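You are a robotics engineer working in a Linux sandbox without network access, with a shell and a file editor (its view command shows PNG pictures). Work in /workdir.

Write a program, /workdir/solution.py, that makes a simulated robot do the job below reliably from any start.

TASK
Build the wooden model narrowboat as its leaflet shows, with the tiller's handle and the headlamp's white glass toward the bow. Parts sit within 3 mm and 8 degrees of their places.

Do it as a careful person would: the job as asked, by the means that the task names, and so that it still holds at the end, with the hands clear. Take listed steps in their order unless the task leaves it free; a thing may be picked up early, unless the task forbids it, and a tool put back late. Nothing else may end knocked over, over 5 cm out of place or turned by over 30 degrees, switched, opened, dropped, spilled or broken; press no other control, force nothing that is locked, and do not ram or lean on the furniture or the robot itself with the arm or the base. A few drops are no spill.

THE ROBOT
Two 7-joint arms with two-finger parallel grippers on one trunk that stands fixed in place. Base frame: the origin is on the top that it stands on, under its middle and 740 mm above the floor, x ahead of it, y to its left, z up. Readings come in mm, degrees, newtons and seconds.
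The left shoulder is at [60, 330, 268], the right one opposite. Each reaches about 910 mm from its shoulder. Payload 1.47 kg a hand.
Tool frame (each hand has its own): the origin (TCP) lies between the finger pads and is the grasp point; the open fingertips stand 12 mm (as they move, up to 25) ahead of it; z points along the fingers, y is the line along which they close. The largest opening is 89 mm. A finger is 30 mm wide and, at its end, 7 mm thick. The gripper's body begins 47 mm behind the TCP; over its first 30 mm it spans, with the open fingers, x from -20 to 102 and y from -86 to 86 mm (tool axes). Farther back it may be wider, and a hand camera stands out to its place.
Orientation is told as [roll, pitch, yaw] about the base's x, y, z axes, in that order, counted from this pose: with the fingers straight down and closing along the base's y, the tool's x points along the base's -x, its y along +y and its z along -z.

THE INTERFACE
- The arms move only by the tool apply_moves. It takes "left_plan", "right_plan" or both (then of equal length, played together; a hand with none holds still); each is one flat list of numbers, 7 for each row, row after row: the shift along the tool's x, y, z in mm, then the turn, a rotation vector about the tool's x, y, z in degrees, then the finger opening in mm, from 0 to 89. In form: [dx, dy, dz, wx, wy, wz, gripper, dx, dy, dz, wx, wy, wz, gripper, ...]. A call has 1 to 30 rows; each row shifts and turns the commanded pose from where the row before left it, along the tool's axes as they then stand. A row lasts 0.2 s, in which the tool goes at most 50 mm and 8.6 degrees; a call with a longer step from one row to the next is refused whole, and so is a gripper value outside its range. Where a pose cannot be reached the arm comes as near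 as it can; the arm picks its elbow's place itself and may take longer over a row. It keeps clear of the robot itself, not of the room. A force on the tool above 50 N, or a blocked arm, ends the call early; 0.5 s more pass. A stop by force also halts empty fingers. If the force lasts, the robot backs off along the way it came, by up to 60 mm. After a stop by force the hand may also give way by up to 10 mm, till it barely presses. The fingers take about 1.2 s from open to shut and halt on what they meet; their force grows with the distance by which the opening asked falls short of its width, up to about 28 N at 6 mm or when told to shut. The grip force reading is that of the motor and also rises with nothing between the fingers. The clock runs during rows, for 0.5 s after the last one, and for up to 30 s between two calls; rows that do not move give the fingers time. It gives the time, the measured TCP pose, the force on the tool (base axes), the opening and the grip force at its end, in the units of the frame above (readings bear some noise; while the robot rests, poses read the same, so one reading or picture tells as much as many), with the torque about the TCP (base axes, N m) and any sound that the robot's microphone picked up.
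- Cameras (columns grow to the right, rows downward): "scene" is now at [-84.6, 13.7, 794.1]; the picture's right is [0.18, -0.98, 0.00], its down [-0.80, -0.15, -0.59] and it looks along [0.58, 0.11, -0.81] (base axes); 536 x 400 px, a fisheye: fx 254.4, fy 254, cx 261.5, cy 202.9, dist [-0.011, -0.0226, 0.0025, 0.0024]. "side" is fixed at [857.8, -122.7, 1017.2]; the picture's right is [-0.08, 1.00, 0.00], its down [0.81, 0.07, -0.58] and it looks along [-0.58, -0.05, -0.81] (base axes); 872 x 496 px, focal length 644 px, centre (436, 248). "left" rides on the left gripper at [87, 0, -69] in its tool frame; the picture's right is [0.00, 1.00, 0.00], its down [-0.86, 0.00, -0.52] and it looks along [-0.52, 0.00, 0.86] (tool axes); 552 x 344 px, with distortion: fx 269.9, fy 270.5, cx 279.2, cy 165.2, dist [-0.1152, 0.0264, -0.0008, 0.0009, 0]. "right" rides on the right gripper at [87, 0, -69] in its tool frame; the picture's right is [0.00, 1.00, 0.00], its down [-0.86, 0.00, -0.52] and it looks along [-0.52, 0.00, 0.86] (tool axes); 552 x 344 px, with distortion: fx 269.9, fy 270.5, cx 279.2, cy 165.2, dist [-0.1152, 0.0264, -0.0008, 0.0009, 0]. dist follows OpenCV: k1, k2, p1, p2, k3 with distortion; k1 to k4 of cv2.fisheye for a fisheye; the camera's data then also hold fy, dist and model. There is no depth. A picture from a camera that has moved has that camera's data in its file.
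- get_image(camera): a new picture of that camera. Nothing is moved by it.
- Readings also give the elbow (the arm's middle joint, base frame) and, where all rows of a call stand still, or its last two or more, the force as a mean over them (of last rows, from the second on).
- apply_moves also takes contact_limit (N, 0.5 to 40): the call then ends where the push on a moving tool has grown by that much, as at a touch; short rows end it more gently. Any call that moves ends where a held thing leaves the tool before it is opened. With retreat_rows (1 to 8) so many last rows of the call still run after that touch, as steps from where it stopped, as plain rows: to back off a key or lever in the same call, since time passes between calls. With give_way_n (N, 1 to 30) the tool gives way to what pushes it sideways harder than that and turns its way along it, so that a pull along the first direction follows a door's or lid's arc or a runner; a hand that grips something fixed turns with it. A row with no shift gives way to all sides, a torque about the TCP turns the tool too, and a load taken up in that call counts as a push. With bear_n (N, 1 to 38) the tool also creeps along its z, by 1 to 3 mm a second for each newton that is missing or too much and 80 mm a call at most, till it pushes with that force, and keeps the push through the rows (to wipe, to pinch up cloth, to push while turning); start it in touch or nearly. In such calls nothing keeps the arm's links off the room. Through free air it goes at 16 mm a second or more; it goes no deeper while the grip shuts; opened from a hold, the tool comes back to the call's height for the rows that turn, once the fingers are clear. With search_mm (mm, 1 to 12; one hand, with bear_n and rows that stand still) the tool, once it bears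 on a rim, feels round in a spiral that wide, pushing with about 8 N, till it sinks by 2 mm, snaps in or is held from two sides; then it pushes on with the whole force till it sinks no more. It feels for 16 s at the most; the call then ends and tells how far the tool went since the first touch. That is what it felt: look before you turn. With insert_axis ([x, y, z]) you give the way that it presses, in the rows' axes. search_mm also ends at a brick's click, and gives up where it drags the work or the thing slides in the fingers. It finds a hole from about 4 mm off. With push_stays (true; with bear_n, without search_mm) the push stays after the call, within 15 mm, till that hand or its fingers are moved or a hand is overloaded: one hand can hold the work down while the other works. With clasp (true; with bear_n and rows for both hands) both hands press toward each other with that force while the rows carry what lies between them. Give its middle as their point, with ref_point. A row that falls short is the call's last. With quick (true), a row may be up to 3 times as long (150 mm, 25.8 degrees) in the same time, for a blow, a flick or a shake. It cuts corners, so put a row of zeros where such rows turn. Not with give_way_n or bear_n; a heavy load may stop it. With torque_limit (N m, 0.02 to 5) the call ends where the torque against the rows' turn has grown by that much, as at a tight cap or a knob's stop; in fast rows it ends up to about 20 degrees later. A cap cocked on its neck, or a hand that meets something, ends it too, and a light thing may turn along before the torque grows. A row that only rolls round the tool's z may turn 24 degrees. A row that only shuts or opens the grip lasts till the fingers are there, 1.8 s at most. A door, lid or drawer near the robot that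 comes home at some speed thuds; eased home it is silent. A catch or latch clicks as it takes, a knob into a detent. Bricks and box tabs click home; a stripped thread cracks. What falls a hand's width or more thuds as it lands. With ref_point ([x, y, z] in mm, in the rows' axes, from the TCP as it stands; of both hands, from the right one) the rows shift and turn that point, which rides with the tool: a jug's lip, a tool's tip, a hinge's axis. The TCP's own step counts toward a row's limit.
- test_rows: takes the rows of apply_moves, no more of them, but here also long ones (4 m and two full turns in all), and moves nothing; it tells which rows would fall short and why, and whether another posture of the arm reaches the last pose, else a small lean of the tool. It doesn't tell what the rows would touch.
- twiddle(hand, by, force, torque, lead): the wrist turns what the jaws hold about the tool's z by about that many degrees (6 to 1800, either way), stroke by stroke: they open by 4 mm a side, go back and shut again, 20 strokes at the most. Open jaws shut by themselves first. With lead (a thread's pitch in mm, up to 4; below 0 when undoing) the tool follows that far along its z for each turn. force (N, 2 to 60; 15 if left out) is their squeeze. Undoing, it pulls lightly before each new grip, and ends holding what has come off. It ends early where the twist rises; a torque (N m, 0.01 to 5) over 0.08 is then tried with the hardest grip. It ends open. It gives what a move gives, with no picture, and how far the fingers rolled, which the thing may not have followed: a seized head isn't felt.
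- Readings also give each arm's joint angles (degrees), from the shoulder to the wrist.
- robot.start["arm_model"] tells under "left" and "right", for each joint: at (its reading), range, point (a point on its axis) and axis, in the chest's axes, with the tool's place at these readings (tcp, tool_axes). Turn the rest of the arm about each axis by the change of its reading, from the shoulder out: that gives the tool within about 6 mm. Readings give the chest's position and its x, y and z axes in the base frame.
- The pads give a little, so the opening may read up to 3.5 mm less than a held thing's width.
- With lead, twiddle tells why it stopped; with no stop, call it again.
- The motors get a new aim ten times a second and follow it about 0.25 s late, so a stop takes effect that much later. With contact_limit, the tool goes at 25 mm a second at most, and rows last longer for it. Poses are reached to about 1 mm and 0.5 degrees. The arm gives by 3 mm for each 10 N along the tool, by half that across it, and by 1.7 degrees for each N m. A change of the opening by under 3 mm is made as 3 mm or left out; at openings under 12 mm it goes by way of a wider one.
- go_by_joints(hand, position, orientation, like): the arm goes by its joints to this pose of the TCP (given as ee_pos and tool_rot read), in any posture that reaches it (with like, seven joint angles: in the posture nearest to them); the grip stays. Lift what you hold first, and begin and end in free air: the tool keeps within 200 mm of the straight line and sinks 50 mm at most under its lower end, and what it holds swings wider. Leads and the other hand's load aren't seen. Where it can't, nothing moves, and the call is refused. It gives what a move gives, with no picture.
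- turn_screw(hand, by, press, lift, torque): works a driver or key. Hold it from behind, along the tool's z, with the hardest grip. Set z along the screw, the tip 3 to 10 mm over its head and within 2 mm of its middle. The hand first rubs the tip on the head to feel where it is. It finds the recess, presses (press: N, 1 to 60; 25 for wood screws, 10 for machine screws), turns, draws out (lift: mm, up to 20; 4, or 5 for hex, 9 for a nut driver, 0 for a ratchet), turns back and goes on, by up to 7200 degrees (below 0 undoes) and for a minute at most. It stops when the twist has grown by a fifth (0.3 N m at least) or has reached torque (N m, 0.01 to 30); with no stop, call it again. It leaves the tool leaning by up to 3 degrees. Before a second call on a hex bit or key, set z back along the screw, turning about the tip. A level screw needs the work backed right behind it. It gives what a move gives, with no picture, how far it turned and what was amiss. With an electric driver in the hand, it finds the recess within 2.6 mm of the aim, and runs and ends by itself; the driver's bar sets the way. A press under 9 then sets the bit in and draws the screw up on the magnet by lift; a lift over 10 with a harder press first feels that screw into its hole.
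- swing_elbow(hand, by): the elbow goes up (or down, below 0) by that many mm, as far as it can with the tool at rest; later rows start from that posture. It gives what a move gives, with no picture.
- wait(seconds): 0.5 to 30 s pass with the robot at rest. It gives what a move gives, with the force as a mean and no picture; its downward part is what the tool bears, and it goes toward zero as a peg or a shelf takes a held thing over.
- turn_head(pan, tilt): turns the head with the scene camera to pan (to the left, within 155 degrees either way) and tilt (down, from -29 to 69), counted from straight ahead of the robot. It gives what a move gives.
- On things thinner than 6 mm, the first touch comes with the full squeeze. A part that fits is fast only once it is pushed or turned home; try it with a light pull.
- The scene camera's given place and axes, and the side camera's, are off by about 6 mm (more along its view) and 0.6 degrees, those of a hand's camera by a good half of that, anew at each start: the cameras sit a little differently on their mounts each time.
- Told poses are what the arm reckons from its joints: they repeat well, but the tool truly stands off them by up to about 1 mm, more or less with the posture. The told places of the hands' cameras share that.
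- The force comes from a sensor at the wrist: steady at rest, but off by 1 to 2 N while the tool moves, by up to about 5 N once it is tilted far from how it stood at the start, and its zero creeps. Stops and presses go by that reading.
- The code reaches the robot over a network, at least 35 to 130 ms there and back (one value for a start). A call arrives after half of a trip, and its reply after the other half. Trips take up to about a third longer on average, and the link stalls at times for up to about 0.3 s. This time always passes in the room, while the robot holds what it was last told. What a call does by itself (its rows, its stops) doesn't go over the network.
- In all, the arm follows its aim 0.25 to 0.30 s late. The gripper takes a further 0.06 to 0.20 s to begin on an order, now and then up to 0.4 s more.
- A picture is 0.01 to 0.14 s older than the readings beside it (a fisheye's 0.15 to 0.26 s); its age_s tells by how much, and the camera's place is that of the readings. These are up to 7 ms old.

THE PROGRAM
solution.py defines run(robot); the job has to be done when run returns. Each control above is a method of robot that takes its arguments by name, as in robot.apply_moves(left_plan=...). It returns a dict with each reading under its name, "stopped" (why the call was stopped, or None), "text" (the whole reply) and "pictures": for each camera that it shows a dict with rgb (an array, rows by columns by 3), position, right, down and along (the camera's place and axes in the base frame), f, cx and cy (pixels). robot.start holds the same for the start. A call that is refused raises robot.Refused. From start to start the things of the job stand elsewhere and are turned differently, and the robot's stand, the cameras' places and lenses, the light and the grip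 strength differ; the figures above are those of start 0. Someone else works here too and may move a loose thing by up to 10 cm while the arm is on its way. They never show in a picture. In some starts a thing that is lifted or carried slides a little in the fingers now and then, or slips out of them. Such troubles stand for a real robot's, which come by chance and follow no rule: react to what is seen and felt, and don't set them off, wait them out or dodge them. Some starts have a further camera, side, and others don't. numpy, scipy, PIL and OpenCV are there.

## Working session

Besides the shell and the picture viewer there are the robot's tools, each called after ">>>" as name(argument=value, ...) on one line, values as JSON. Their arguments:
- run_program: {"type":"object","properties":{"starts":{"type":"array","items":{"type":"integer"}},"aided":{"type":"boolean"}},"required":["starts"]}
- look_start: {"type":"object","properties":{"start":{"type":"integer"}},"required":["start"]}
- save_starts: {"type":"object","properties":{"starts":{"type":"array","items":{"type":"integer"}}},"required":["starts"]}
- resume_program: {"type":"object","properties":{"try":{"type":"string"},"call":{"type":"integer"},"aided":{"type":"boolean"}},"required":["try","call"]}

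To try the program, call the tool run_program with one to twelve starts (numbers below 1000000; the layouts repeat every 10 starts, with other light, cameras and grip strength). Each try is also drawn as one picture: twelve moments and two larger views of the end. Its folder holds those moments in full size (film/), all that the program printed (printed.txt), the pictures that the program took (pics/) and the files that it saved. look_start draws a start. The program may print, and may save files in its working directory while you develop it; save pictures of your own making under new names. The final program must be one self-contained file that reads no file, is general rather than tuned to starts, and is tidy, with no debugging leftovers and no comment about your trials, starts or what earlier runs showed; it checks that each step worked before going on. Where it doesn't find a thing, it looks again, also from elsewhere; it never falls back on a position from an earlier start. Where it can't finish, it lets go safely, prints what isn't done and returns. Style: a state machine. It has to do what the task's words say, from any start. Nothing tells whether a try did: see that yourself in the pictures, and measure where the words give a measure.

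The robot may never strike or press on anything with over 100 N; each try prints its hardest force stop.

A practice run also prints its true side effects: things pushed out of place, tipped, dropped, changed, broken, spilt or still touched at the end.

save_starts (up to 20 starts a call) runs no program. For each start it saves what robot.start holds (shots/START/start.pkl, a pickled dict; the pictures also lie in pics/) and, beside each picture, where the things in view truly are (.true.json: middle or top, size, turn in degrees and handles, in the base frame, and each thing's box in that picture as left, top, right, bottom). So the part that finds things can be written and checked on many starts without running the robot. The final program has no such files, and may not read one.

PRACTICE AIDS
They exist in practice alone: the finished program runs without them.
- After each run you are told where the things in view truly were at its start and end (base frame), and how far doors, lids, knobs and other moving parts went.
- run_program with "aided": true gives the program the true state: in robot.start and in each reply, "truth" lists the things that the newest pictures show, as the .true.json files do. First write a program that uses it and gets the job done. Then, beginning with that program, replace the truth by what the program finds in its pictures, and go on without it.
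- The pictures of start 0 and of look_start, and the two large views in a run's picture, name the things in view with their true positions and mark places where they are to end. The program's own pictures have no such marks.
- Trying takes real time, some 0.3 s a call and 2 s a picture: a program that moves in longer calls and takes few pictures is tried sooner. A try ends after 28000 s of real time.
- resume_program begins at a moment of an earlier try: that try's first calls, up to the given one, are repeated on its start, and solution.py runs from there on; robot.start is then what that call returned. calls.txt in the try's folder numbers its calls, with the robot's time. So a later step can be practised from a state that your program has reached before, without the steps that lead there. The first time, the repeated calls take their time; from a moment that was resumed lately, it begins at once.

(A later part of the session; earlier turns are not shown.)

```bash
cd /workdir && cat src/c_vision.py src/c_vision2.py
```

```text
# ---------------------------------------------------------------- seeing

# For each paint, and last for the table: mean and spread of brightness, redness and blueness (see View._tints).
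TINTS = np.array([
    [(-0.45, 0.66, 0.14), (0.32, 0.17, 0.11)], [(-0.73, -0.55, -0.09), (0.30, 0.19, 0.10)],
    [(-0.75, -0.42, 0.65), (0.38, 0.14, 0.14)], [(-0.10, 0.46, -0.25), (0.32, 0.10, 0.20)],
    [(-0.08, 0.12, -0.55), (0.30, 0.10, 0.20)], [(-0.30, 0.11, -0.56), (0.38, 0.10, 0.22)],
    [(-1.40, -0.06, 0.16), (0.42, 0.07, 0.10)], [(0.22, -0.11, 0.14), (0.20, 0.04, 0.05)],
    [(-0.10, -0.15, 0.23), (0.20, 0.03, 0.04)], [(-0.82, 0.01, 0.18), (0.24, 0.05, 0.06)],
    [(-0.05, 0.01, -0.02), (0.30, 0.05, 0.08)], [(0.03, -0.10, 0.18), (0.25, 0.04, 0.05)],
    [(-0.08, 0.01, -0.01), (0.26, 0.04, 0.055)]], "f4")
TYPICAL_TABLE = np.array([5.2, 0.2, -0.33], "f4")


def paint_evidence(tints):
    """For each paint and for the table, how much each pixel looks like it: from -1 to 1."""
    distances = np.array([np.sqrt(cv2.transform(np.square((tints - mean) / spread), np.ones((1, 3))))
                          for mean, spread in TINTS])
    rival = np.minimum(distances[TABLE], 3.2)
    evidence = np.clip((rival - distances) / 1.5, -1, 1)
    evidence[TABLE] = np.clip(3 - distances[TABLE], -1, 1)
    return evidence.astype("f2")


class Camera:
    """A hand's camera: how it truly sits on its mount, and how the bare table looks to it."""

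    def __init__(self, picture, tool):
        self.place = inverse(tool) @ told_pose(picture)
        self.offset = np.eye(4)
        self.table = None


def told_pose(picture):
    axes = np.array([picture["right"], picture["down"], picture["along"]]).T
    return frame(picture["position"], Rotation.from_matrix(axes).as_matrix())


class View:
    """One picture, with what stood in front of the camera as it was taken."""

    def __init__(self, picture, camera, opening):
        self.camera, self.told = camera, told_pose(picture)
        self.tool = self.told @ inverse(camera.place)
        self.fingers = moved(finger_solids(round(opening)), self.tool)
        self.focal = np.array([picture["f"], picture["fy"]], "f4")
        self.middle, self.dist = np.array([picture["cx"], picture["cy"]], "f4"), np.array(picture["dist"], "f4")
        self.colours = cv2.GaussianBlur(picture["rgb"].astype("f4"), (0, 0), 0.6)
        self.size = np.array(self.colours.shape[1::-1])
        self.evidence = paint_evidence(self._tints())

    @property
    def pose(self):
        return self.told @ self.camera.offset

    def _tints(self):
        """Each pixel's brightness, redness and blueness, counted from the table's."""
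        tints = np.log(self.colours + 12) @ np.array([[0.5, 1, 0], [0.4, -1, -1], [0.1, 0, 1]], "f4")
        pixels = np.mgrid[0:self.size[0]:6, 0:self.size[1]:6].reshape(2, -1).T
        x, y, _ = self.on_level(pixels, 0).T
        ground = tints[pixels[:, 1], pixels[:, 0]][(x > 0) & (x < 390) & (abs(y) < 480)]
        known = self.camera.table is not None
        table = self.camera.table if known else TYPICAL_TABLE
        for spread in ((0.7, 0.1, 0.1),) * 2 if known else ((0.7, 0.15, 0.15), (0.5, 0.1, 0.1)):
            bare = (abs(ground - table) < spread).all(1)
            if bare.sum() > 300:
                table = self.camera.table = np.median(ground[bare], axis=0)
        return tints - table

    def pixels(self, points):
        """Where points, given in the camera's frame, show in the picture."""
        depth = np.maximum(points[..., 2], 1)
        x, y = points[..., 0] / depth, points[..., 1] / depth
        k1, k2, p1, p2, k3 = self.dist
        r = np.minimum(x * x + y * y, 4)
        gain = 1 + r * (k1 + r * (k2 + r * k3))
        return np.stack([x * gain + 2 * p1 * x * y + p2 * (r + 2 * x * x),
                         y * gain + p1 * (r + 2 * y * y) + 2 * p2 * x * y], -1) * self.focal + self.middle

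    def rays(self, pixels):
        """The directions of pixels in the base frame."""
        plain = (np.reshape(pixels, (-1, 1, 2)).astype(float) - self.middle) / self.focal
        plain = cv2.undistortPointsIter(plain, np.eye(3), self.dist, None, None, (cv2.TERM_CRITERIA_COUNT, 12, 0))
        return unit(np.c_[plain[:, 0], np.ones(len(plain))]) @ self.pose[:3, :3].T

    def on_level(self, pixels, height):
        eye, rays = self.pose[:3, 3], self.rays(pixels)
        return eye + rays * ((height - eye[2]) / np.minimum(rays[:, 2:], -1e-6))

    def inside(self, pixels, margin=0):
        return ((pixels >= margin) & (pixels <= self.size - 1 - margin)).all(-1)

    def shows(self, points, screens=(), margin=5):
        """Which of some points are in the picture and not hidden."""
        eye = self.pose[:3, 3]
        local = carry(inverse(self.pose), points)
        depth = cast([*self.fingers, *screens], eye, unit(points - eye))[0]
        return self.inside(self.pixels(local), margin) & (local[:, 2] > 20) & (
            depth > np.linalg.norm(local, axis=1) - 2)

    def sample(self, image, pixels):
        pixels = pixels.astype("f4")
        return cv2.remap(image, pixels[..., 0], pixels[..., 1], cv2.INTER_CUBIC, borderMode=cv2.BORDER_REPLICATE)

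    def paint_at(self, pixels, paints):
        """From -1 to 1, how much pixels look like those paints."""
        spots = np.clip(np.rint(pixels), 0, self.size - 1).astype(int)
        return self.evidence[paints, spots[..., 1], spots[..., 0]].astype(float)


def outline(view, shape, pose, screens, margin):
    """The shape's edge points that the view should show: index, pixel, normal there, paints on both sides."""
    seen = inverse(view.pose) @ pose
    eye = inverse(seen)[:3, 3]
    a, b = (((eye - shape.edge) * face).sum(1) > 0 for face in (shape.face_a, shape.face_b))
    points = carry(seen, shape.edge)
    pixels = view.pixels(points)
    sharp = (shape.face_a * shape.face_b).sum(1) < 0.8
    index = np.flatnonzero(((a != b) | (a & b & sharp)) & view.inside(pixels, margin + 2) & (points[:, 2] > 20))
    if not len(index):
        return index, np.zeros((0, 2)), np.zeros((0, 2)), np.zeros((2, 0), int)
    pixels, distance = pixels[index], np.linalg.norm(points[index], axis=1)
    along = view.pixels(points[index] + 0.1 * shape.tangent[index] @ seen[:3, :3].T) - pixels
    normals = unit(along[:, ::-1] * [1, -1])

    def beside(steps):
        return view.rays(np.vstack([pixels + step * normals for step in steps]))

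    depth, paint, facing = (np.array(np.split(part, 2)) for part in
                            cast(shape.solids, eye, beside((-0.3, 0.3)) @ pose[:3, :3]))
    hidden = cast([*view.fingers, *screens], view.pose[:3, 3], beside((-margin, 0, margin)))[0].reshape(3, -1)
    good = (abs(depth.min(0) - distance - 0.75) < 2.25) & (hidden[1] > distance - 1.5)
    good &= hidden.min(0) > distance - 3 - 2 * margin * distance / view.focal[0]
    good &= (paint[0] != paint[1]) | ((facing[0] * facing[1]).sum(1) < 0.5)
    return index[good], pixels[good], normals[good], paint[:, good]


def find_edges(view, pixels, normals, paints, reach):
    """How far along each normal the likeliest edge lies, and how clear it is."""
    steps = np.arange(-reach - 1, reach + 1.01, 0.5)
    spots = pixels[:, None] + steps[:, None] * normals[:, None]
    colours = view.sample(view.colours, spots)
    slope = np.linalg.norm(colours[:, 2:] - colours[:, :-2], axis=2)
    before, here, after = slope[:, :-2], slope[:, 1:-1], slope[:, 2:]
    steps, spots = steps[2:-2], spots[:, 2:-2]
    merit = np.where((here > before) & (here >= after), np.sqrt(here), 0) * np.exp(-0.5 * (steps / reach) ** 2)
    for side, paint in zip((-2, 2), paints):
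        likeness = view.paint_at(spots + side * normals[:, None], paint[:, None])
        merit *= np.where(paint[:, None] < 0, 1, 1.6 + likeness)
    best = np.arange(len(merit)), merit.argmax(1)
    bend = np.minimum(before[best] - 2 * here[best] + after[best], -1e-6)
    shift = steps[best[1]] + np.clip(0.25 * (before[best] - after[best]) / bend, -0.5, 0.5)
    return shift, np.where(merit[best] > 0, np.clip((here[best] - 3) / 9, 0, 1), 0)


def stiffness(shifts, turns, axes=np.eye(3)):
    """How firmly a pose is believed, from its spreads along and about some axes."""
    both = np.kron(np.eye(2), axes)
    return both @ np.diag(np.r_[np.broadcast_to(shifts, 3), np.broadcast_to(turns, 3)] ** -2.0) @ both.T


def edge_equations(view, shape, pose, screens, reach):
    """How the found edges' misses change with the thing's pose and with the camera's, the misses, their weights."""
    index, pixels, normals, paints = outline(view, shape, pose, screens, max(reach, 2.5))
    if len(index) < 6:
        return np.zeros((0, 12)), np.zeros(0), np.zeros(0)
    shift, clear = find_edges(view, pixels, normals, paints, reach)
    points = carry(pose, shape.edge[index])
    local = carry(inverse(view.pose), points)
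    pull = np.array([((view.pixels(local + 0.01 * axis) - pixels) * normals).sum(1) for axis in np.eye(3)]).T / 0.01
    outer = pull @ view.pose[:3, :3].T
    rates = np.c_[outer, np.radians(np.cross(points - carry(pose, shape.centre), outer)),
                  -pull, -np.radians(np.cross(local, pull))]
    return rates, shift, clear * np.where((paints[0] == paints[1]), 0.4, 1)


@dataclasses.dataclass
class Fit:
    pose: np.ndarray
    support: float  # the share of the outline that lies on edges
    points: int
    firmness: np.ndarray


def refine(shape, pose, views, belief, screens=(), reaches=(4, 2.5, 1.5, 1.5), calibrate=False, start=None):
    """Fits a shape's outline to the pictures, held to `pose` by the 6x6 `belief`.

    With `calibrate`, the views' camera is fitted on its mount as well.
    """
    camera, believed = views[0].camera, pose
    pose = pose if start is None else start
    free = 12 if calibrate else 6
    prior = block_diag(belief, stiffness(4, 0.7))[:free, :free]
    for reach in reaches:
        parts = [edge_equations(view, shape, pose, screens, reach) for view in views]
        rates, misses, clear = (np.concatenate(column) for column in zip(*parts))
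        share = np.concatenate([np.full(len(part[1]), min(1, 60 / (part[2].sum() + 1))) for part in parts])
        drift = np.r_[carry(pose, shape.centre) - carry(believed, shape.centre), rotvec_of(pose @ inverse(believed)),
                      camera.offset[:3, 3], rotvec_of(camera.offset)][:free]
        rates, step, scale = rates[:, :free], np.zeros(free), reach / 4
        for softness in (3, 2, 1.3, 1, 1, 1):
            weights = share * clear / (scale ** 2 + ((misses - rates @ step) / softness) ** 2)
            firmness = rates.T @ (rates * weights[:, None]) + prior
            step = np.linalg.solve(firmness, rates.T @ (weights * misses) - prior @ drift)
        pose = nudge(pose, step[:6], shape.centre)
        if calibrate:
            camera.offset = camera.offset @ frame(step[6:9]) @ turn(step[9:])
    on_edge = (clear > 0.1) & (abs(misses - rates @ step) < 0.8)
    return Fit(pose, on_edge.sum() / max(len(misses), 1), len(misses), firmness[:6, :6])


# ---------------------------------------------------------------- finding things

FIELD = np.array([(-80, -700), (680, 700)])  # corners of the area in which things are sought


class Thing:
    """One thing of a kind, where it is believed to be."""

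    def __init__(self, kind, pose, merit=0.0):
        if kind is RING and pose[2, 2] < 0:
            pose = nudge(pose, np.r_[0, 0, 0, 180 * pose[:3, 0]], kind.shape.centre)
        if kind.folds == ROUND:
            up = pose[2, :3]
            pose = pose @ turn(Z * np.degrees(np.arctan2(up[1], up[0])))
        self.kind, self.pose, self.merit = kind, pose, merit
        self.solids = moved(kind.shape.solids, pose)
        self.centre = carry(pose, kind.shape.centre)
        self.bounds = box(*zip(kind.shape.corners.min(0), kind.shape.corners.max(0)), GREY).moved(pose)

    def overlaps(self, other):
        return any((a.kind.shape.clearance(carry(inverse(a.pose) @ b.pose, b.kind.shape.skin)) < 0).mean() > 0.22
                   for a, b in ((self, other), (other, self))) or np.linalg.norm(self.centre - other.centre) < 9


def rested(kind, pose):
    """The pose, set square on the side that it nearly rests on and on the table that it nearly touches."""
    ups = np.array([carry(spin, rest[2, :3]) for rest in kind.rests for spin in kind.turns]) @ pose[:3, :3].T
    up = ups[ups[:, 2].argmax()]
    if angle_between(up, Z) < 7:
        pose = nudge(pose, np.r_[0, 0, 0, rotvec_of(swing(up, Z))], kind.shape.centre)
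    grounded = kind.grounded(pose)
    return grounded if pose[2, 3] - grounded[2, 3] < 2.5 else pose


def solids_of(things):
    return [solid for thing in things for solid in thing.solids]


def cover(view, outlines):
    """The pixels within the convex outlines of some sets of points, and just round them."""
    mask, seen = np.zeros(view.size[::-1], np.uint8), inverse(view.pose)
    for points in outlines:
        local = carry(seen, points)
        if (local[:, 2] > 20).sum() > 2:
            pixels = np.clip(view.pixels(local[local[:, 2] > 20]), -2000, 2000)
            cv2.fillConvexPoly(mask, cv2.convexHull(np.rint(pixels).astype(np.int32)), 1)
    return cv2.dilate(mask, np.ones((5, 5))) > 0


class Remainder:
    """What a view shows besides the fingers and the things that are known."""

    def __init__(self, view, known):
        self.view, self.evidence = view, view.evidence.astype("f4")
        self.ground = self.evidence[TABLE] > 0
        for thing in known:
            covered = cover(view, [carry(thing.pose, thing.kind.shape.edge)])
            plain = [BLACK, WALNUT, CREAM, WHITE, GREY, *np.unique(thing.kind.shape.skin_paint)]
            for paint in plain if thing.kind in (HULL, PEG_BOARD, ROOF) else range(TABLE):
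                np.minimum(self.evidence[paint], -0.2, out=self.evidence[paint], where=covered)
            self.ground |= covered
        self.hidden = cover(view, [solid.corners for solid in [*view.fingers, *TRUNK]])
        self.hidden[[0, -1]] = self.hidden[:, [0, -1]] = True
        self.evidence[:, self.hidden] = 0

    def painted(self, kind):
        speck = np.ones((2, 2) if kind.small else (5, 5))
        gap = np.ones([2 * int(900 / max(self.view.pose[2, 3], 130)) + 1] * 2)
        mask = (self.evidence[list(kind.keys)].max(0) > 0.6).astype(np.uint8)
        return cv2.morphologyEx(cv2.morphologyEx(mask, cv2.MORPH_OPEN, speck), cv2.MORPH_CLOSE, gap)

    def patches(self, kind):
        """For each patch that could be a thing of that kind: how likely it is one, its pixel, and its place."""
        view, shape = self.view, kind.shape
        count, labels, stats, middles = cv2.connectedComponentsWithStats(self.painted(kind))
        if count == 1:
            return
        spots = view.on_level(middles[1:], 12)
        scale = np.linalg.norm(spots - view.pose[:3, 3], axis=1) / view.focal[0]
        share = stats[1:, 4] * scale ** 2 / (shape.skin_area * np.isin(shape.skin_paint, kind.keys).sum() / 3)
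        within = ((spots[:, :2] > FIELD[0]) & (spots[:, :2] < FIELD[1])).all(1)
        short = stats[1:, 2:4].max(1) * scale < 4 * shape.radius
        for k in np.flatnonzero(within & short & (share > 0.12) & (share < 5)):
            patch = (labels == k + 1).astype(np.uint8)
            around = cv2.dilate(patch, np.ones((15, 15))) > cv2.dilate(patch, np.ones((7, 7)))
            ground = (self.ground[around & ~self.hidden].sum() + 1) / ((around & ~self.hidden).sum() + 2)
            yield min(share[k], 1 / share[k]) * (ground ** 3 if kind.small else 1), middles[k + 1], spots[k]

    def read(self, points, paint):
        """The evidence for a paint at some points, and whether the view shows them."""
        local = carry(inverse(self.view.pose), points)
        x, y = np.moveaxis(np.clip(self.view.pixels(local) + 0.5, 0, self.view.size - 1).astype(int), -1, 0)
        shown = ~self.hidden[y, x] & (local[..., 2] > 20)
        return self.evidence[paint, y, x] * shown, shown

    def denies(self, kind, spot):
        """Whether the view shows that place plainly, and none of the kind's paints there."""
        points = spot + np.mgrid[-8:9:4, -8:9:4, 0:1].reshape(3, -1).T
        return self.read(points, TABLE)[0].min() > -0.9 and all(
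            shown.all() and evidence.max() < 0.3 for evidence, shown in (self.read(points, key) for key in kind.keys))

    def score(self, shape, rotations, places, step):
        """How well the paints of every so many points of a shape match in each of many poses."""
        view, seen = self.view, inverse(self.view.pose)
        rotations = (seen[:3, :3] @ rotations).transpose(0, 2, 1)
        points = shape.skin[::step] @ rotations + carry(seen, places)[:, None]
        facing = -(shape.skin_normal[::step] @ (rotations @ unit(points.mean(1))[:, :, None]))[..., 0]
        spots = np.clip(view.pixels(points.astype("f4")) + 0.5, 0, view.size - 1).astype(int)
        return (np.maximum(facing, 0) * self.evidence[shape.skin_paint[::step], spots[..., 1], spots[..., 0]]).sum(1)


def rough_poses(kind, remainders, starts):
    """The best poses near some starting ones, sought by sliding and turning them on their level."""
    shape, random = kind.shape, np.random.default_rng(0)
    headings = np.arange(0, 360 / (2 if kind.folds == 2 else 1), 30)
    starts = [nudge(start, np.r_[0, 0, 0, Z * heading], shape.centre) for start in starts
              for heading in (headings[:1] if kind.folds == ROUND and abs(start[2, 2]) > 0.99 else headings)]
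    rotations = np.array([start[:3, :3] for start in starts])
    centres = np.array([carry(start, shape.centre) for start in starts])
    brood, step = 16 if kind.small else 32, len(shape.skin) // 110 + 1
    for size in (1, 0.7, 0.5, 0.35, 0.22, 0.14, 0.08):
        steps = random.normal(0, size, (len(centres), brood, 3)) * [shape.radius / 3, shape.radius / 3, 14]
        steps *= random.uniform(0.3, 1.3, steps.shape) * (np.arange(brood) > 0)[:, None]
        spins = Rotation.from_rotvec(steps.reshape(-1, 3) * Z, degrees=True).as_matrix().reshape(-1, brood, 3, 3)
        tried, middles = spins @ rotations[:, None], centres[:, None] + steps * [1, 1, 0]
        places = (middles - tried @ shape.centre).reshape(-1, 3)
        scores = sum(part.score(shape, tried.reshape(-1, 3, 3), places, step if size > 0.3 else 1)
                     for part in remainders).reshape(-1, brood)
        rows = np.argsort(-scores.max(1))[:max(12, int(0.75 * len(scores)))]
        best = rows, scores[rows].argmax(1)
        rotations, centres, scores = tried[best], middles[best], scores[best]
    poses = []
    for rotation, centre, score in zip(rotations, centres, scores):
        pose = frame(centre - rotation @ shape.centre, rotation)
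        if score > max(0, 0.7 * scores[0]) and all(difference(kind, pose, other)[1] > 24 for other in poses):
            poses.append(pose)
    return poses[:7 if kind.small else 3]


def difference(kind, a, b):
    """Distance and angle between two poses of a kind, as far as they can be told apart."""
    apart = gap_between(a, b, kind.shape.centre)[0]
    if kind.folds == ROUND:
        angle = angle_between(a[:3, 2], b[:3, 2])
        return apart, min(angle, 180 - angle) if kind is RING else angle
    return apart, min(gap_between(a @ spin, b)[1] for spin in kind.turns)


def merit_of(shape, pose, views, screens):
    """From 0 to 1, how well the pictures bear a pose out: by its edges, its paints, and what lies round it."""
    edges, spill, paints = [], [], []
    for view in views:
        index, pixels, normals, sides = outline(view, shape, pose, screens, 2.5)
        if len(index) < 6:
            continue
        shift, clear = find_edges(view, pixels, normals, sides, 2)
        telling = (sides[0] != sides[1]) & (sides != PINE).all(0)
        edges += list(((clear > 0.1) * np.exp(-0.5 * (shift / 0.9) ** 2))[telling])
        outside = pixels + np.where(sides[0] < 0, -4, 4)[:, None] * normals
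        spill += list(view.paint_at(outside, sides.max(0))[telling & (sides.min(0) < 0)] > 0.5)
        skin = carry(pose, shape.skin)
        facing = (unit(view.pose[:3, 3] - skin) * (shape.skin_normal @ pose[:3, :3].T)).sum(1) > 0.3
        bare = facing & (shape.skin_paint != PINE) & view.shows(skin, screens, 2)
        paints += list(view.paint_at(view.pixels(carry(inverse(view.pose), skin[bare])), shape.skin_paint[bare]))
    if min(len(edges), len(spill), len(paints)) < 10:
        return 0.0
    return np.mean(edges) * (1 - 0.7 * np.mean(spill)) * np.clip(0.5 + 0.6 * np.mean(paints), 0, 1)


def seeing(views, kind, pose, most=3):
    """The views that show most of a thing, nearest first."""
    points = carry(pose, kind.shape.skin[::len(kind.shape.skin) // 24])
    shares = [view.shows(points).mean() for view in views]
    ranks = [np.linalg.norm(view.pose[:3, 3] - points.mean(0)) / (share + 0.01) for view, share in zip(views, shares)]
    return [views[k] for k in np.argsort(ranks) if shares[k] > (0.4 if kind.small else 0.2)][:most]


def sharpen(kind, pose, views, screens):
    """The thing near a rough pose, fitted to its edges."""
    belief = stiffness((8, 8, 1.5), (6, 6, 12) if kind.small else (0.7, 0.7, 5))
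    pose = refine(kind.shape, pose, views, belief, screens, (8, 5, 3, 2, 1.5)).pose
    return Thing(kind, pose, merit_of(kind.shape, pose, views, screens))


def sightings(kind, remainders):
    """Each patch of a kind's paints once, the likeliest first: how likely, its view, its pixel and its place."""
    patches = [(fit * 0.3 ** sum(kind.small and other.denies(kind, spot) for other in remainders if other is not part),
                part.view, pixel, spot) for part in remainders for fit, pixel, spot in part.patches(kind)]
    kept = []
    for fit, view, pixel, spot in sorted(patches, key=lambda patch: -patch[0]):
        if fit > 0.08 and all(np.linalg.norm(spot - other) > kind.shape.radius + 6 for *_, other in kept):
            kept.append((fit, view, pixel, spot))
    return kept


def explain(kind, view, pixel, remainders, screens):
    """The thing of that kind that best explains the patch at a pixel, or None."""
    eye, ray = view.pose[:3, 3], view.rays(pixel)[0]
    rests = kind.rests + ([frame(Z * kind.perch)] if kind.perch else [])
    depth, _, normal = cast(screens, eye, ray[None])
    if normal[0, 2] > 0.9:
        rests += [frame(Z * (eye + depth[0] * ray)[2]) @ rest for rest in [*kind.rests, np.eye(4)]]
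    centres = [carry(rest, kind.shape.centre) for rest in rests]
    starts = [frame(view.on_level(pixel, centre[2])[0] - centre) @ rest for rest, centre in zip(rests, centres)]
    views = [part.view for part in remainders]
    near = [view] + seeing(views, kind, starts[0])
    things = [sharpen(kind, pose, seeing(views, kind, pose) or [view], screens)
              for pose in rough_poses(kind, [part for part in remainders if part.view in near], starts)]
    return max(things, key=lambda thing: thing.merit, default=None)


def discover(kinds, views, known, near=None):
    """The things of some kinds that the views show besides those known; each patch goes to the kind it fits best."""
    remainders, screens, offers = [Remainder(view, known) for view in views], solids_of(known), []
    for kind in kinds:
        places = [place for place in sightings(kind, remainders)
                  if near is None or np.linalg.norm((place[3] - near)[:2]) < 20 + kind.shape.radius]
        for _, view, pixel, _ in places[:4]:
            thing = explain(kind, view, pixel, remainders, screens)
            if thing and thing.merit > 0.3:
                offers.append(thing)
                if thing.merit > 0.5 and not kind.small:
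                    break
    found = []
    for thing in sorted(offers, key=lambda offer: -offer.merit):
        wanted = sum(other.kind is thing.kind for other in found) < thing.kind.count
        if wanted and not any(thing.overlaps(other) for other in found + known):
            found.append(thing)
    return found


def find_fixture(kind, views, known, cell=6):
    """A large thing that stands level, found by matching its top against maps of the whole field; or None."""
    shape, remainders = kind.sought, [Remainder(view, known) for view in views]
    grid = np.moveaxis(np.mgrid[FIELD[0, 0]:FIELD[1, 0]:cell, FIELD[0, 1]:FIELD[1, 1]:cell, 0:1], 0, -1)[:, :, 0]
    upward = shape.skin_normal[:, 2] > 0.3
    layers = np.c_[shape.skin_paint, np.rint(shape.skin[:, 2] / 8) * 8].astype(int)
    rim, headings, (rows, columns) = int(shape.radius / cell) + 12, np.arange(0, 360, 4), grid.shape[:2]
    scores = np.zeros((len(headings), rows, columns), "f4")
    for paint, height in np.unique(layers[upward], axis=0):
        points = shape.skin[upward & (layers == (paint, height)).all(1)]
        evidence, shown = np.sum([part.read(grid + Z * height, paint) for part in remainders], axis=0)
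        chart = np.pad(evidence / (shown + 0.3), rim).astype("f4")
        for score, heading in zip(scores, headings):
            for i, j in np.rint(carry(turn(Z * heading), points)[:, :2] / cell).astype(int) + rim:
                score += chart[i:i + rows, j:j + columns]
    things = []
    for _ in range(3):
        k, row, column = np.unravel_index(scores.argmax(), scores.shape)
        pose = flat(*grid[row, column, :2], headings[k])
        things.append(sharpen(kind, pose, seeing(views, kind, pose) or views, solids_of(known)))
        alike = (headings - headings[k] + 20) % 360 <= 40
        scores[alike, max(row - 4, 0):row + 5, max(column - 4, 0):column + 5] = -np.inf
    best = max(things, key=lambda thing: thing.merit)
    return best if best.merit > 0.3 else None
```

```bash
cd /workdir && cat src/d_body.py dev/hook.py dev/s1.py build.py dev/lg.sh dev/ov.py
```

```text
# ---------------------------------------------------------------- the robot's body

HANDS = ("left", "right")
WIDEST = 89.0
PAD_HALF_WIDTH, PAD_LENGTH = 15.0, 38.0
CAMERA_PLACE, CAMERA_AXIS = np.array([87.0, 0, -69]), unit([-0.52, 0, 0.855])


def tip_reach(opening):
    """How far the fingertips stand ahead of the TCP: they swing on 55 mm links."""
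    return np.sqrt(55.0 ** 2 - (opening / 2 - 9.0) ** 2) - 30.0


def slab(xs, ys, z):
    return [(xs[0], ys[0], z), (xs[1], ys[0], z), (xs[1], ys[1], z), (xs[0], ys[1], z)]


@functools.cache
def finger_solids(opening):
    gap, tip, flare, solids = opening / 2, tip_reach(opening), min(52, 57 - 0.17 * opening), []
    for side in (-1, 1):
        def out(a, b):
            return side * (gap + a), side * (gap + b)

        solids += [box((-15, 15), out(0, 7), (tip - 42, tip), BLACK),
                   box((-9, 9), out(0, 13.5), (tip - 42, tip - 10), BLACK),
                   Solid(slab((-16, 16), out(0, 17), tip - 39), slab((-16, 16), out(-8, 26), tip - 72), BLACK),
                   Solid(slab((-8, 8), out(5, 20), tip - 46), slab((-8, 8), out(5, flare), tip - 66), BLACK),
                   box((-8, 8), out(5, flare), (tip - 92, tip - 66), BLACK)]
    return solids


PALM_SOLIDS = [Solid(slab((-22, 22), (-53, 53), -47), slab((-38, 38), (-50, 50), -150), WHITE),
               box((70, 106), (-15, 15), (-100, -58), BLACK), box((38, 85), (-7, 7), (-125, -85), BLACK)]


def surface_points(solids, step):
    """Points on the faces of four-cornered solids, about `step` apart."""
    points = []
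    for solid in solids:
        low, high = solid.low, solid.high
        spans = np.linalg.norm([low[1] - low[0], low[3] - low[0], high[0] - low[0]], axis=1)
        shares = np.stack(np.meshgrid(*[np.linspace(0, 1, int(s / step) + 2) for s in spans]), -1).reshape(-1, 3)
        u, v, w = np.hsplit(shares[((shares == 0) | (shares == 1)).any(1)], 3)
        a, b = (ring[0] + u * (ring[1] - ring[0]) + v * (ring[3] - ring[0]) for ring in (low, high))
        points.append(a + w * (b - a))
    return np.vstack(points)


@functools.cache
def hand_points(opening, step=5.0):
    """Points on the fingers' blades and on the rest of the hand, in the tool frame."""
    solids = finger_solids(opening)
    blades = [s for i, s in enumerate(solids) if i % 5 < 2]
    links = [s for i, s in enumerate(solids) if i % 5 >= 2]
    return surface_points(blades, step), surface_points(links + PALM_SOLIDS, 2.6 * step)


def hand_outline(opening, load=()):
    """A few points that stand for the hand and what it carries, in the tool frame."""
    return np.vstack([*hand_points(round(opening), 14.0), np.reshape(load, (-1, 3))])


def trunk_solids():
    """The arms' columns with their plugs, and the post that carries the head."""
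    post = Solid(slab((-18, 18), (-18, 18), 100), slab((-145, -105), (-18, 18), 760), BLACK)
    solids = rod(50, 0, 80, GREY) + [box((-125, 72), (-32, 32), (78, 108), BLACK), post,
                                     box((-170, -40), (-60, 60), (720, 900), BLACK)]
    for y in (-330, 330):
        column = rod(64, 0, 14, WHITE) + rod(47, 14, 270, WHITE) + [box((-110, 0), (-30, 30), (0, 55), WHITE)]
        solids += moved(column, frame((60, y, 0)))
    return solids


TRUNK = trunk_solids()


class Chain:
    """Kinematics of one arm, and balls that fill its links."""

    UPPER_ARM, FOREARM, WRIST = slice(0, 7), slice(7, 18), slice(18, None)
    RADII = np.array([50.0] * 10 + [42] * 6 + [36] * 2 + [44] * 2 + [42] * 4)
    EASY_RANGES = np.array([(-175, 175), (-75, 105), (-110, 110), (0, 180), (-140, 140), (-50, 175), (-175, 175)])

    def __init__(self, start, hand):
        model, chest = start["arm_model"][hand], np.array(start["chest position"])
        self.zero, self.limits = np.array(model["at"]), np.clip(Chain.EASY_RANGES, *np.hsplit(np.array(model["range"]), 2))
        self.points, self.axes = np.array(model["point"]) + chest, unit(model["axis"])
        self.tool = frame(np.array(model["tcp"]) + chest, np.array(model["tool_axes"]).T)
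        self.cross = np.array([np.cross(np.eye(3), axis) for axis in self.axes])
        self.mirror = 1 if hand == "right" else -1
        self.seeds = np.random.default_rng(0).uniform(
            [-120, -60, -40, 50, -120, -40, -175], [120, 50, 40, 170, 120, 120, 175], (24, 7))

    def forward(self, joints):
        """Tool poses, and each joint's point and axis, for rows of joint angles."""
        angles = np.radians(np.atleast_2d(joints) - self.zero)[:, :, None, None]
        turns = np.eye(3) + np.sin(angles) * self.cross + (1 - np.cos(angles)) * (self.cross @ self.cross)
        count = len(angles)
        rotation, shift = np.tile(np.eye(3), (count, 1, 1)), np.zeros((count, 3))
        points, axes = np.empty((2, count, 7, 3))
        for j in range(7):
            points[:, j], axes[:, j] = rotation @ self.points[j] + shift, rotation @ self.axes[j]
            rotation = rotation @ turns[:, j]
            shift = points[:, j] - rotation @ self.points[j]
        tools = np.tile(np.eye(4), (count, 1, 1))
        tools[:, :3, :3], tools[:, :3, 3] = rotation @ self.tool[:3, :3], rotation @ self.tool[:3, 3] + shift
        return tools, points, axes

    def solve(self, goal, seeds, elbow=None, rounds=30):
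        """Postures at `goal` from each seed, and which of them are good; `elbow` draws joint 3."""
        joints = np.array(np.atleast_2d(seeds), float)
        for left in range(rounds, 0, -1):
            tools, points, axes = self.forward(joints)
            turns = Rotation.from_matrix(goal[..., :3, :3] @ tools[:, :3, :3].transpose(0, 2, 1))
            miss = np.c_[(goal[..., :3, 3] - tools[:, :3, 3]) / 200, turns.as_rotvec()]
            rates = np.concatenate([np.cross(axes, tools[:, None, :3, 3] - points) / 200, axes], 2)
            back = rates @ np.linalg.inv(rates.transpose(0, 2, 1) @ rates + 1e-3 * np.eye(6))
            pull = np.zeros_like(joints)
            if elbow is not None and left > 6:
                pull[:, 2] = np.radians(elbow - joints[:, 2]) * 0.6
            step = pull + (back @ (miss - (pull[:, None] @ rates)[:, 0])[..., None])[..., 0]
            joints += np.degrees(step * np.minimum(1, 0.6 / (abs(step).max(1, keepdims=True) + 1e-9)))
            if elbow is not None:
                joints[:, ::2] = (joints[:, ::2] + 180) % 360 - 180
                joints[:, 3] = np.clip(joints[:, 3], 25, 190)
        return joints, (np.linalg.norm(miss, axis=1) < 4e-3) & (self.slack(joints) > 2.5)

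    def slack(self, joints):
        return np.minimum(joints - self.limits[:, 0], self.limits[:, 1] - joints).min(-1)

    def awkwardness(self, joints):
        near_end = np.clip(18 - np.minimum(joints - self.limits[:, 0], self.limits[:, 1] - joints), 0, None)
        return (0.5 * abs(joints[..., 2]) + 0.15 * abs(joints[..., 4]) + 4 * near_end.sum(-1)
                + 1.5 * np.clip(15 - joints[..., 5], 0, 60) + 2 * np.clip(45 - joints[..., 3], 0, None))

    def balls(self, joints):
        """Tool poses and the centres of the balls, for rows of joint angles."""
        tools, p, a = self.forward(joints)
        shoulder, upper, elbow, wrist = p[:, 1], p[:, 2], p[:, 3], p[:, 4]
        along = unit(np.sign(((wrist - elbow) * a[:, 4]).sum(1))[:, None] * a[:, 4])
        back = [tools[:, :3, 3] - d * tools[:, :3, 2] for d in (160, 200, 240, 262)]
        a = a * self.mirror
        centres = [shoulder + (upper - shoulder) * t for t in (0, 0.25, 0.5, 0.75, 1)]
        centres += [shoulder + a[:, 1] * 72, shoulder + a[:, 1] * 65 + (upper - shoulder) * 0.3]
        centres += [elbow + a[:, 3] * d for d in (-60, 0, 55)] + [wrist - along * 305 - a[:, 3] * 55]
        centres += [wrist - along * d for d in (290, 240, 190, 140, 50)]
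        centres += [wrist - along * d - a[:, 5] * e for d, e in ((110, 45), (55, 72))]
        centres += [wrist - a[:, 5] * d for d in (0, 72)] + back
        return tools, np.stack(centres, 1)

import pickle,time,traceback,os,types
_T0=time.time(); _N=[0,0]; _J=[None]
def _f(x):
    if isinstance(x,np.ndarray) and x.shape==(4,4): return f"<{' '.join(f'{v:.2f}' for v in x[:3,3])} | {' '.join(f'{v:.2f}' for v in rotvec_of(x))}>"
    if isinstance(x,np.ndarray): return '['+' '.join(f'{v:.2f}' for v in x.ravel())+']'
    if isinstance(x,(float,np.floating)): return f'{x:.2f}'
    if isinstance(x,(list,tuple)): return '('+' '.join(map(_f,x))+')'
    if isinstance(x,Thing): return f'{x.kind.name}@{_f(x.centre.round(1))}t{angle_between(x.pose[:3,2],Z):.0f}m{x.merit:.2f}'
    if isinstance(x,Kind): return x.name
    return str(x)
def LOG(*a):
    with open('log.txt','a') as f: print(f'{time.time()-_T0:5.0f} c{_N[0]}',*map(_f,a),file=f)
def SHOW(tag,v,items,screens=()):
    s=3; im=cv2.resize(np.clip(v.colours,0,255).astype('u1')[:,:,::-1],None,fx=s,fy=s,interpolation=cv2.INTER_CUBIC)
    for k,(sh,T) in enumerate(items):
        scr=list(screens)+[q for s2,T2 in items[:k] for q in moved(s2.solids,T2)]
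        for u in outline(v,sh,T,scr,2)[1]: cv2.circle(im,tuple((((u+.5)*s-.5)*8).astype(int)),7,((0,255,0),(255,0,255),(255,255,0))[k%3],-1,cv2.LINE_AA,3)
    _N[1]+=1; cv2.imwrite(f'o{_N[1]:03d}_{tag}.jpg',im[::-1,::-1]); LOG('  shown',f'o{_N[1]:03d}')
class _Spy:
    def __init__(s,r): s.r=r; s.start=r.start; s.Refused=r.Refused
    def __getattr__(s,n):
        f=getattr(s.r,n)
        def g(**k):
            _N[0]+=1
            try: r=f(**k)
            except s.Refused as e: LOG('  REFUSED',n,str(e)[:300],k.get('hand'),np.array(k.get('like',0)),*[a.joints for a in _J[0].bench.arms]); raise
            if r.get('stopped'): LOG('  stopped',n,r['stopped'])
            if 'search_mm' in k or 'bear_n' in k or 'heard' in r['text'] or 'sound' in r['text'].lower(): LOG('  text',' / '.join(l for l in r['text'].splitlines() if not l.startswith(('left_','right_','chest','head','time')))[:600])
            return r
        return g
_KINDS={k.name:k for k in PARTS+FIXTURES}
class _P(pickle.Pickler):
    def persistent_id(s,o):
        if isinstance(o,_Spy): return ('robot',)
        if isinstance(o,Kind): return ('kind',o.name)
        if isinstance(o,State): return ('state',o.name)
        if isinstance(o,type) and o.__module__==Kind.__module__: return ('class',o.__name__)
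def _load(path,robot):
    class U(pickle.Unpickler):
        def persistent_load(s,p): return robot if p[0]=='robot' else _KINDS[p[1]] if p[0]=='kind' else State[p[1]] if p[0]=='state' else globals()[p[1]]
    return U(open(path,'rb')).load()
RESUME=None
def _mark(job,state):
    LOG('==',state.name, job.kind.name if job.step is not None else '', 't=%.0f'%job.bench.active.readings['time'])
    if state.name in ('CHOOSE','ALIGN','INSERT'):
        v=job.views; job.views=[]; r=job.bench.active.readings; r.pop('pictures',None)
        _P(open(f'ck{_N[0]}.pkl','wb')).dump((job,state,_N[0])); job.views=v
_step0=Job.advance
def _step(self,state):
    _J[0]=self; _mark(self,state)
    if STOP(self,state): return State.DONE
    try: return _step0(self,state)
    except Exception: LOG(traceback.format_exc()); print(traceback.format_exc()[-700:]); return State.DONE
Job.advance=_step
def STOP(job,state): return False
def run(robot):
    robot=_Spy(robot)
    if RESUME:
        job,state,_N[0]=_load(RESUME,robot); job.run(state)
    else: Job(robot).run()
def STOP(job,state): return time.time()-_T0>2400
"""build.py final | dev [extra files]: LOG(/SHOW( lines are dev-only."""
import sys,glob,re
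text=''.join(open(f).read() for f in sorted(glob.glob('/workdir/src/*.py')))
if sys.argv[1]=='final':
    text=''.join(l for l in text.splitlines(True) if not re.match(r'\s*(LOG|SHOW)\(',l))
else:
    text+=open('/workdir/dev/hook.py').read()+''.join(open(f).read() if f[0]!='@' else 'RESUME=%r\n'%glob.glob('/workdir/runs/%s*/ck%s.pkl'%tuple(f[1:].split(':')))[0] for f in sys.argv[2:])
compile(text,'solution.py','exec'); open('/workdir/solution.py','w').write(text); print(len(text.splitlines()),'lines')
#!/bin/bash
# lg.sh RUN [pattern to drop]
cut -c1-${W:-200} /workdir/runs/$1*/log.txt | grep -v -E "shown|== (CHOOSE|APPROACH|GRASP|CARRY|ALIGN|INSERT|RELEASE|CHECK)|stopped apply_moves stopped in row .*(changed by as much|it sank)${2:+|$2}" | sed 's/right joints allow[^/]*\///;s/left joints allow[^/]*\///;s/^ *//'
"""ov.py RUN n n n ... -> v/a.png ; CROP=x0,y0,x1,y1 (in 3x px) W=cols"""
import sys,glob,cv2,os,numpy as np
d=glob.glob(f'/workdir/runs/{sys.argv[1]}*')[0]; ims=[]
x0,y0,x1,y1=map(int,os.environ.get('CROP','0,0,1656,1032').split(',')); cols=int(os.environ.get('W',2))
for n in sys.argv[2:]:
    f=glob.glob(f'{d}/o{int(n):03d}_*')[0]; im=cv2.imread(f)[y0:y1,x0:x1]; s=min(1,1500/cols/im.shape[1])
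    im=cv2.resize(im,None,fx=s,fy=s,interpolation=cv2.INTER_AREA); cv2.putText(im,os.path.basename(f)[1:-4],(4,16),0,.55,(0,255,255),2); ims.append(im)
ims+=[0*ims[0]]*(-len(ims)%cols)
cv2.imwrite('/workdir/v/a.png',np.vstack([np.hstack(ims[k:k+cols]) for k in range(0,len(ims),cols)]))
```

```bash
cd /workdir; cat dev/p1.py dev/pp.sh dev/env2.py dev/env3.py; ls runs; ls dev
```

```text
"""offline planning: p1.py SEED LAYOUTS... (env JIG=mm moves parts at random, ONLY=kind)"""
exec(open('/workdir/dev/env2.py').read())
def LOG(*a):
    if os.environ.get('V'): print('   LOG',*a)
SHOW=LOG
class Refused(Exception): pass
def attach(B):
    B.robot.Refused=Refused; B.legs=0
    def put(arm,j):
        T=arm.chain.forward(j)[0][0]; r=arm.readings; h=arm.hand
        r[h+'_joint angles']=np.array(j); r[h+'_ee_pos']=T[:3,3]; r[h+'_tool_rot']=Rotation.from_matrix(T[:3,:3]@FINGERS_DOWN).as_euler('xyz',degrees=True); arm.aim=T
    def leg(arm,goal,posture): B.legs+=1; B.top=max(B.top,goal[2,3]); put(arm,posture)
    for a in B.arms:
        a._leg=lambda g,p,a=a: leg(a,g,p); a.put=lambda j,a=a: put(a,j)
        a.put(a.chain.solve(a.park_pose,PARK_JOINTS)[0][0])
def slide(arm,goal):
    for k in (1,2,3): arm.put(arm.chain.solve(between(arm.pose,goal,k/3),arm.joints,rounds=8)[0][0])
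def do(B,th,step):
    kind=th.kind; t0=time.time(); p=Planner(B,th,B.seat(step),[]).plan(); tp=time.time()-t0
    if not p: return None,f"{kind.name[:4]} NONE{th.centre[:2].round().astype(int)}^{angle_between(th.pose[:3,2],Z):.0f} {tp:.0f}s"
    a=p.arm; txt=f"{kind.name[:4]}{'^%.0f'%angle_between(th.pose[:3,2],Z) if os.environ.get('DROP') else ''} {a.hand[0]}{p.cost:.0f} {angle_between((p.take.pose@p.hold.tool)[:3,2],-Z):.0f}/{angle_between((p.leave.pose@p.hold.tool)[:3,2],-Z):.0f}"+('' if p.inserted else f' DET{"R"*p.hold.pinch.rough}{p.leave.pose[:2,3].round().astype(int)}')
    B.top=0
    try: B.use(a)
    except Trouble: txt+=' NOPARK'; a.mate.put(PARK_JOINTS); B.active=a
    a.readings[a.hand+'_opening']=p.take.opening; tool=p.take.pose@p.hold.tool
    if not a.travel(frame(p.take.way*STAND_OFF)@tool,p.take.posture,B.obstacles()): txt+=' NOAPPROACH'; a.put(p.take.posture)
    slide(a,tool); B.loose.remove(th); a.readings[a.hand+'_opening']=p.hold.pinch.width; a.load=carry(inverse(p.hold.tool),kind.shape.edge[::4]); slide(a,raised(tool,LIFT))
    B.legs=0; B.top=0; tool=p.leave.pose@p.hold.tool
    if not a.travel(raised(tool,LIFT),p.leave.posture,B.obstacles()): txt+=' NOCARRY'; a.put(p.leave.posture)
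    if B.legs>5 or B.top>260: txt+=f' L{B.legs}z{B.top:.0f}'
    slide(a,tool); a.load=np.zeros((0,3)); a.readings[a.hand+'_opening']=p.leave.opening; slide(a,frame(p.leave.way*STAND_OFF)@tool)
    if time.time()-t0>4: txt+=f' {tp:.0f}+{time.time()-t0-tp:.0f}s'
    if difference(kind,p.leave.pose,B.seat(step))[1]>5 and p.inserted: txt+=' ASKEW'
    elif p.inserted: B.seated.add(step); B.place_boat(B.hull.pose); return True,txt
    th=Thing(kind,p.leave.pose); B.loose.append(th); return th,txt
def jiggle(B,th,rng,d):
    B.loose.remove(th)
    for _ in range(100):
        P=th.kind.grounded(nudge(th.pose,np.r_[rng.uniform(-d,d,2)*.7,0,0,0,rng.uniform(0,360)],th.kind.shape.centre))
        if th.kind is BOW_BOARD: P=th.kind.grounded(P@turn(Y*90))
        if os.environ.get('DROP'): r=th.kind.stands[rng.integers(len(th.kind.stands))]; P=th.kind.grounded(flat(*P[:2,3],rng.uniform(0,360))@r)
        u=Thing(th.kind,P)
        if clearance(B.obstacles()+TRUNK,carry(P,th.kind.shape.edge),table=-np.inf).min()>8 and u.centre[0]>-20: break
    else: u=th
    B.loose.append(u); return u
if __name__=='__main__':
  for st in map(int,sys.argv[2:]):
    rng=np.random.default_rng(int(sys.argv[1])*100+st); B=world(10+st,rng); attach(B); out=[]
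    for step,(kind,x,z) in enumerate(STEPS):
        th=next(t for t in B.loose if t.kind is kind)
        if os.environ.get('JIG'): th=jiggle(B,th,rng,float(os.environ['JIG']))
        for k in range(4):
            if kind.name[:3] not in os.environ.get('ONLY',kind.name): r=None; break
            r,txt=do(B,th,step); out.append(txt)
            if r in (None,True): break
            th=r
        if r is not True: B.loose.remove(th); B.seated.add(step); B.place_boat(B.hull.pose)
    print(st,'|'.join(out),flush=True)
#!/bin/bash
# pp.sh SEED : offline planning on all layouts, two processes
cd /workdir; python dev/p1.py $1 0 1 2 3 4 > /tmp/a.txt 2>&1 &
python dev/p1.py $1 5 6 7 8 9 > /tmp/b.txt 2>&1; wait; cat /tmp/a.txt /tmp/b.txt
exec(open('/workdir/dev/env.py').read())
NAME={'model hull':HULL,'red cabin':RED_CABIN,'blue cabin':BLUE_CABIN,'green cabin':GREEN_CABIN,'cabin roof':ROOF,'model chimney':CHIMNEY,'model water can':CAN,'mushroom vent':VENT,'model life ring':RING,'model tiller':TILLER,'bow board':BOW_BOARD,'model headlamp':LAMP,'model boat leaflet':LEAFLET,'peg board':PEG_BOARD}
class Rb: pass
def world(st,rng):
    start=pickle.load(open(f'/workdir/shots/{st}/start.pkl','rb')); rb=Rb(); rb.start=start; B=Bench(rb); T=[]
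    for s in pickle.load(open(glob.glob(f'/workdir/runs/00[78]_start{st}/survey.pkl')[0],'rb')):
        T+=[t for t in s['truth'] if t not in T]
    for t in T:
        k=NAME.get(t['name']); c=np.array(t['centre'])
        if not k: continue
        R=turn(Z*t['yaw'])
        if t['tilt']>60: 
            R=k.rests[1+(k is TILLER)]; R=turn(Z*(t['yaw']+(-90 if k is TILLER else 90)-np.degrees(np.arctan2(R[1,2],R[0,2]))))@R
        elif t['tilt']>10: R=R@turn(Y*t['tilt'])
        P=frame(c-R[:3,:3]@k.shape.centre,R[:3,:3]); P=k.grounded(P,t['foot_top_z'][0])
        if k is LEAFLET: P=flat(*c[:2],t['yaw']+90)@frame((-t['size'][1]/2,0,0))
        th=Thing(k,P)
        if k in FIXTURES: B.fixtures[k]=th
        else: B.loose.append(th)
        if k is ROOF: B.holders=moved([block(245,64,0,12,GREY)],flat(*c[:2],t['yaw']))
    return B
exec(open('/workdir/dev/env.py').read())
import json,types,re
from PIL import Image
class Rb:
    Refused=Exception
def ck(run,n=None):
    d=glob.glob(f'/workdir/runs/{run}*')[0]
    if n is None: n=min(int(re.findall(r'ck(\d+)',f)[0]) for f in glob.glob(d+'/ck*.pkl'))
    K={k.name:k for k in PARTS+FIXTURES}
    class U(pickle.Unpickler):
        def persistent_load(s,p): return Rb() if p[0]=='robot' else K[p[1]] if p[0]=='kind' else State[p[1]] if p[0]=='state' else globals()[p[1]]
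    return U(open(f'{d}/ck{n}.pkl','rb')).load()[0]
def LOG(*a): pass
SHOW=LOG
def picnames(run):
    return sorted((f[:-4] for f in glob.glob(f'/workdir/runs/{run}*/pics/*.png') if re.search(r'_(left|right).png',f) and '/000_' not in f and os.path.exists(f[:-4]+'.json')),key=lambda n:int(os.path.basename(n).split("_")[0]))
def load(name,job,opening=89):
    p=json.load(open(name+'.json')); p['rgb']=np.array(Image.open(name+'.png').convert('RGB'))
    arm=job.bench.arms[name.endswith('right')]
    return View(p,job.bench.cameras[arm],opening)
def truth(layout):
    T=[]
    for f in glob.glob(f'/workdir/shots/{layout}/pics/*.true.json')+glob.glob(f'/workdir/shots/{10+layout}/pics/*.true.json'):
        for t in json.load(open(f))['things']:
            t.pop('box',None)
            if t not in T: T.append(t)
    return T
002_start1
003_start0
004_start0
005_start0
006_start4
007_start6
008_start10
008_start11
008_start12
008_start13
008_start14
008_start15
008_start16
008_start17
008_start18
008_start19
009_start20
009_start21
009_start23
009_start25
009_start26
009_start28
010_start24
011_start24
012_start24
013_start20
014_start20
015_start20
016_start31
016_start32
cal.pkl
cal0.py
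col1.py
col2.py
d1.py
env.py
env2.py
env3.py
find1.py
find2.py
find3.py
fing1.py
fing2.py
hook.py
k1.py
k2.py
k3.py
k4.py
k5.py
k6.py
kin0.py
leaf1.py
lg.sh
lib0.py
lying.pkl
m1.py
m2.py
meas1.py
meas2.py
o1.py
offL0.npy
offL0b.npy
offR4.npy
ov.py
p1.py
p2.py
p3.py
pfit.py
pp.sh
prof.py
q1.py
q2.py
q3.py
q4.py
q5.py
r1.py
s1.py
t1.py
t2.py
t3.py
t4.py
t5.py
t6.py
t7.py
t8.py
vis0.py
```

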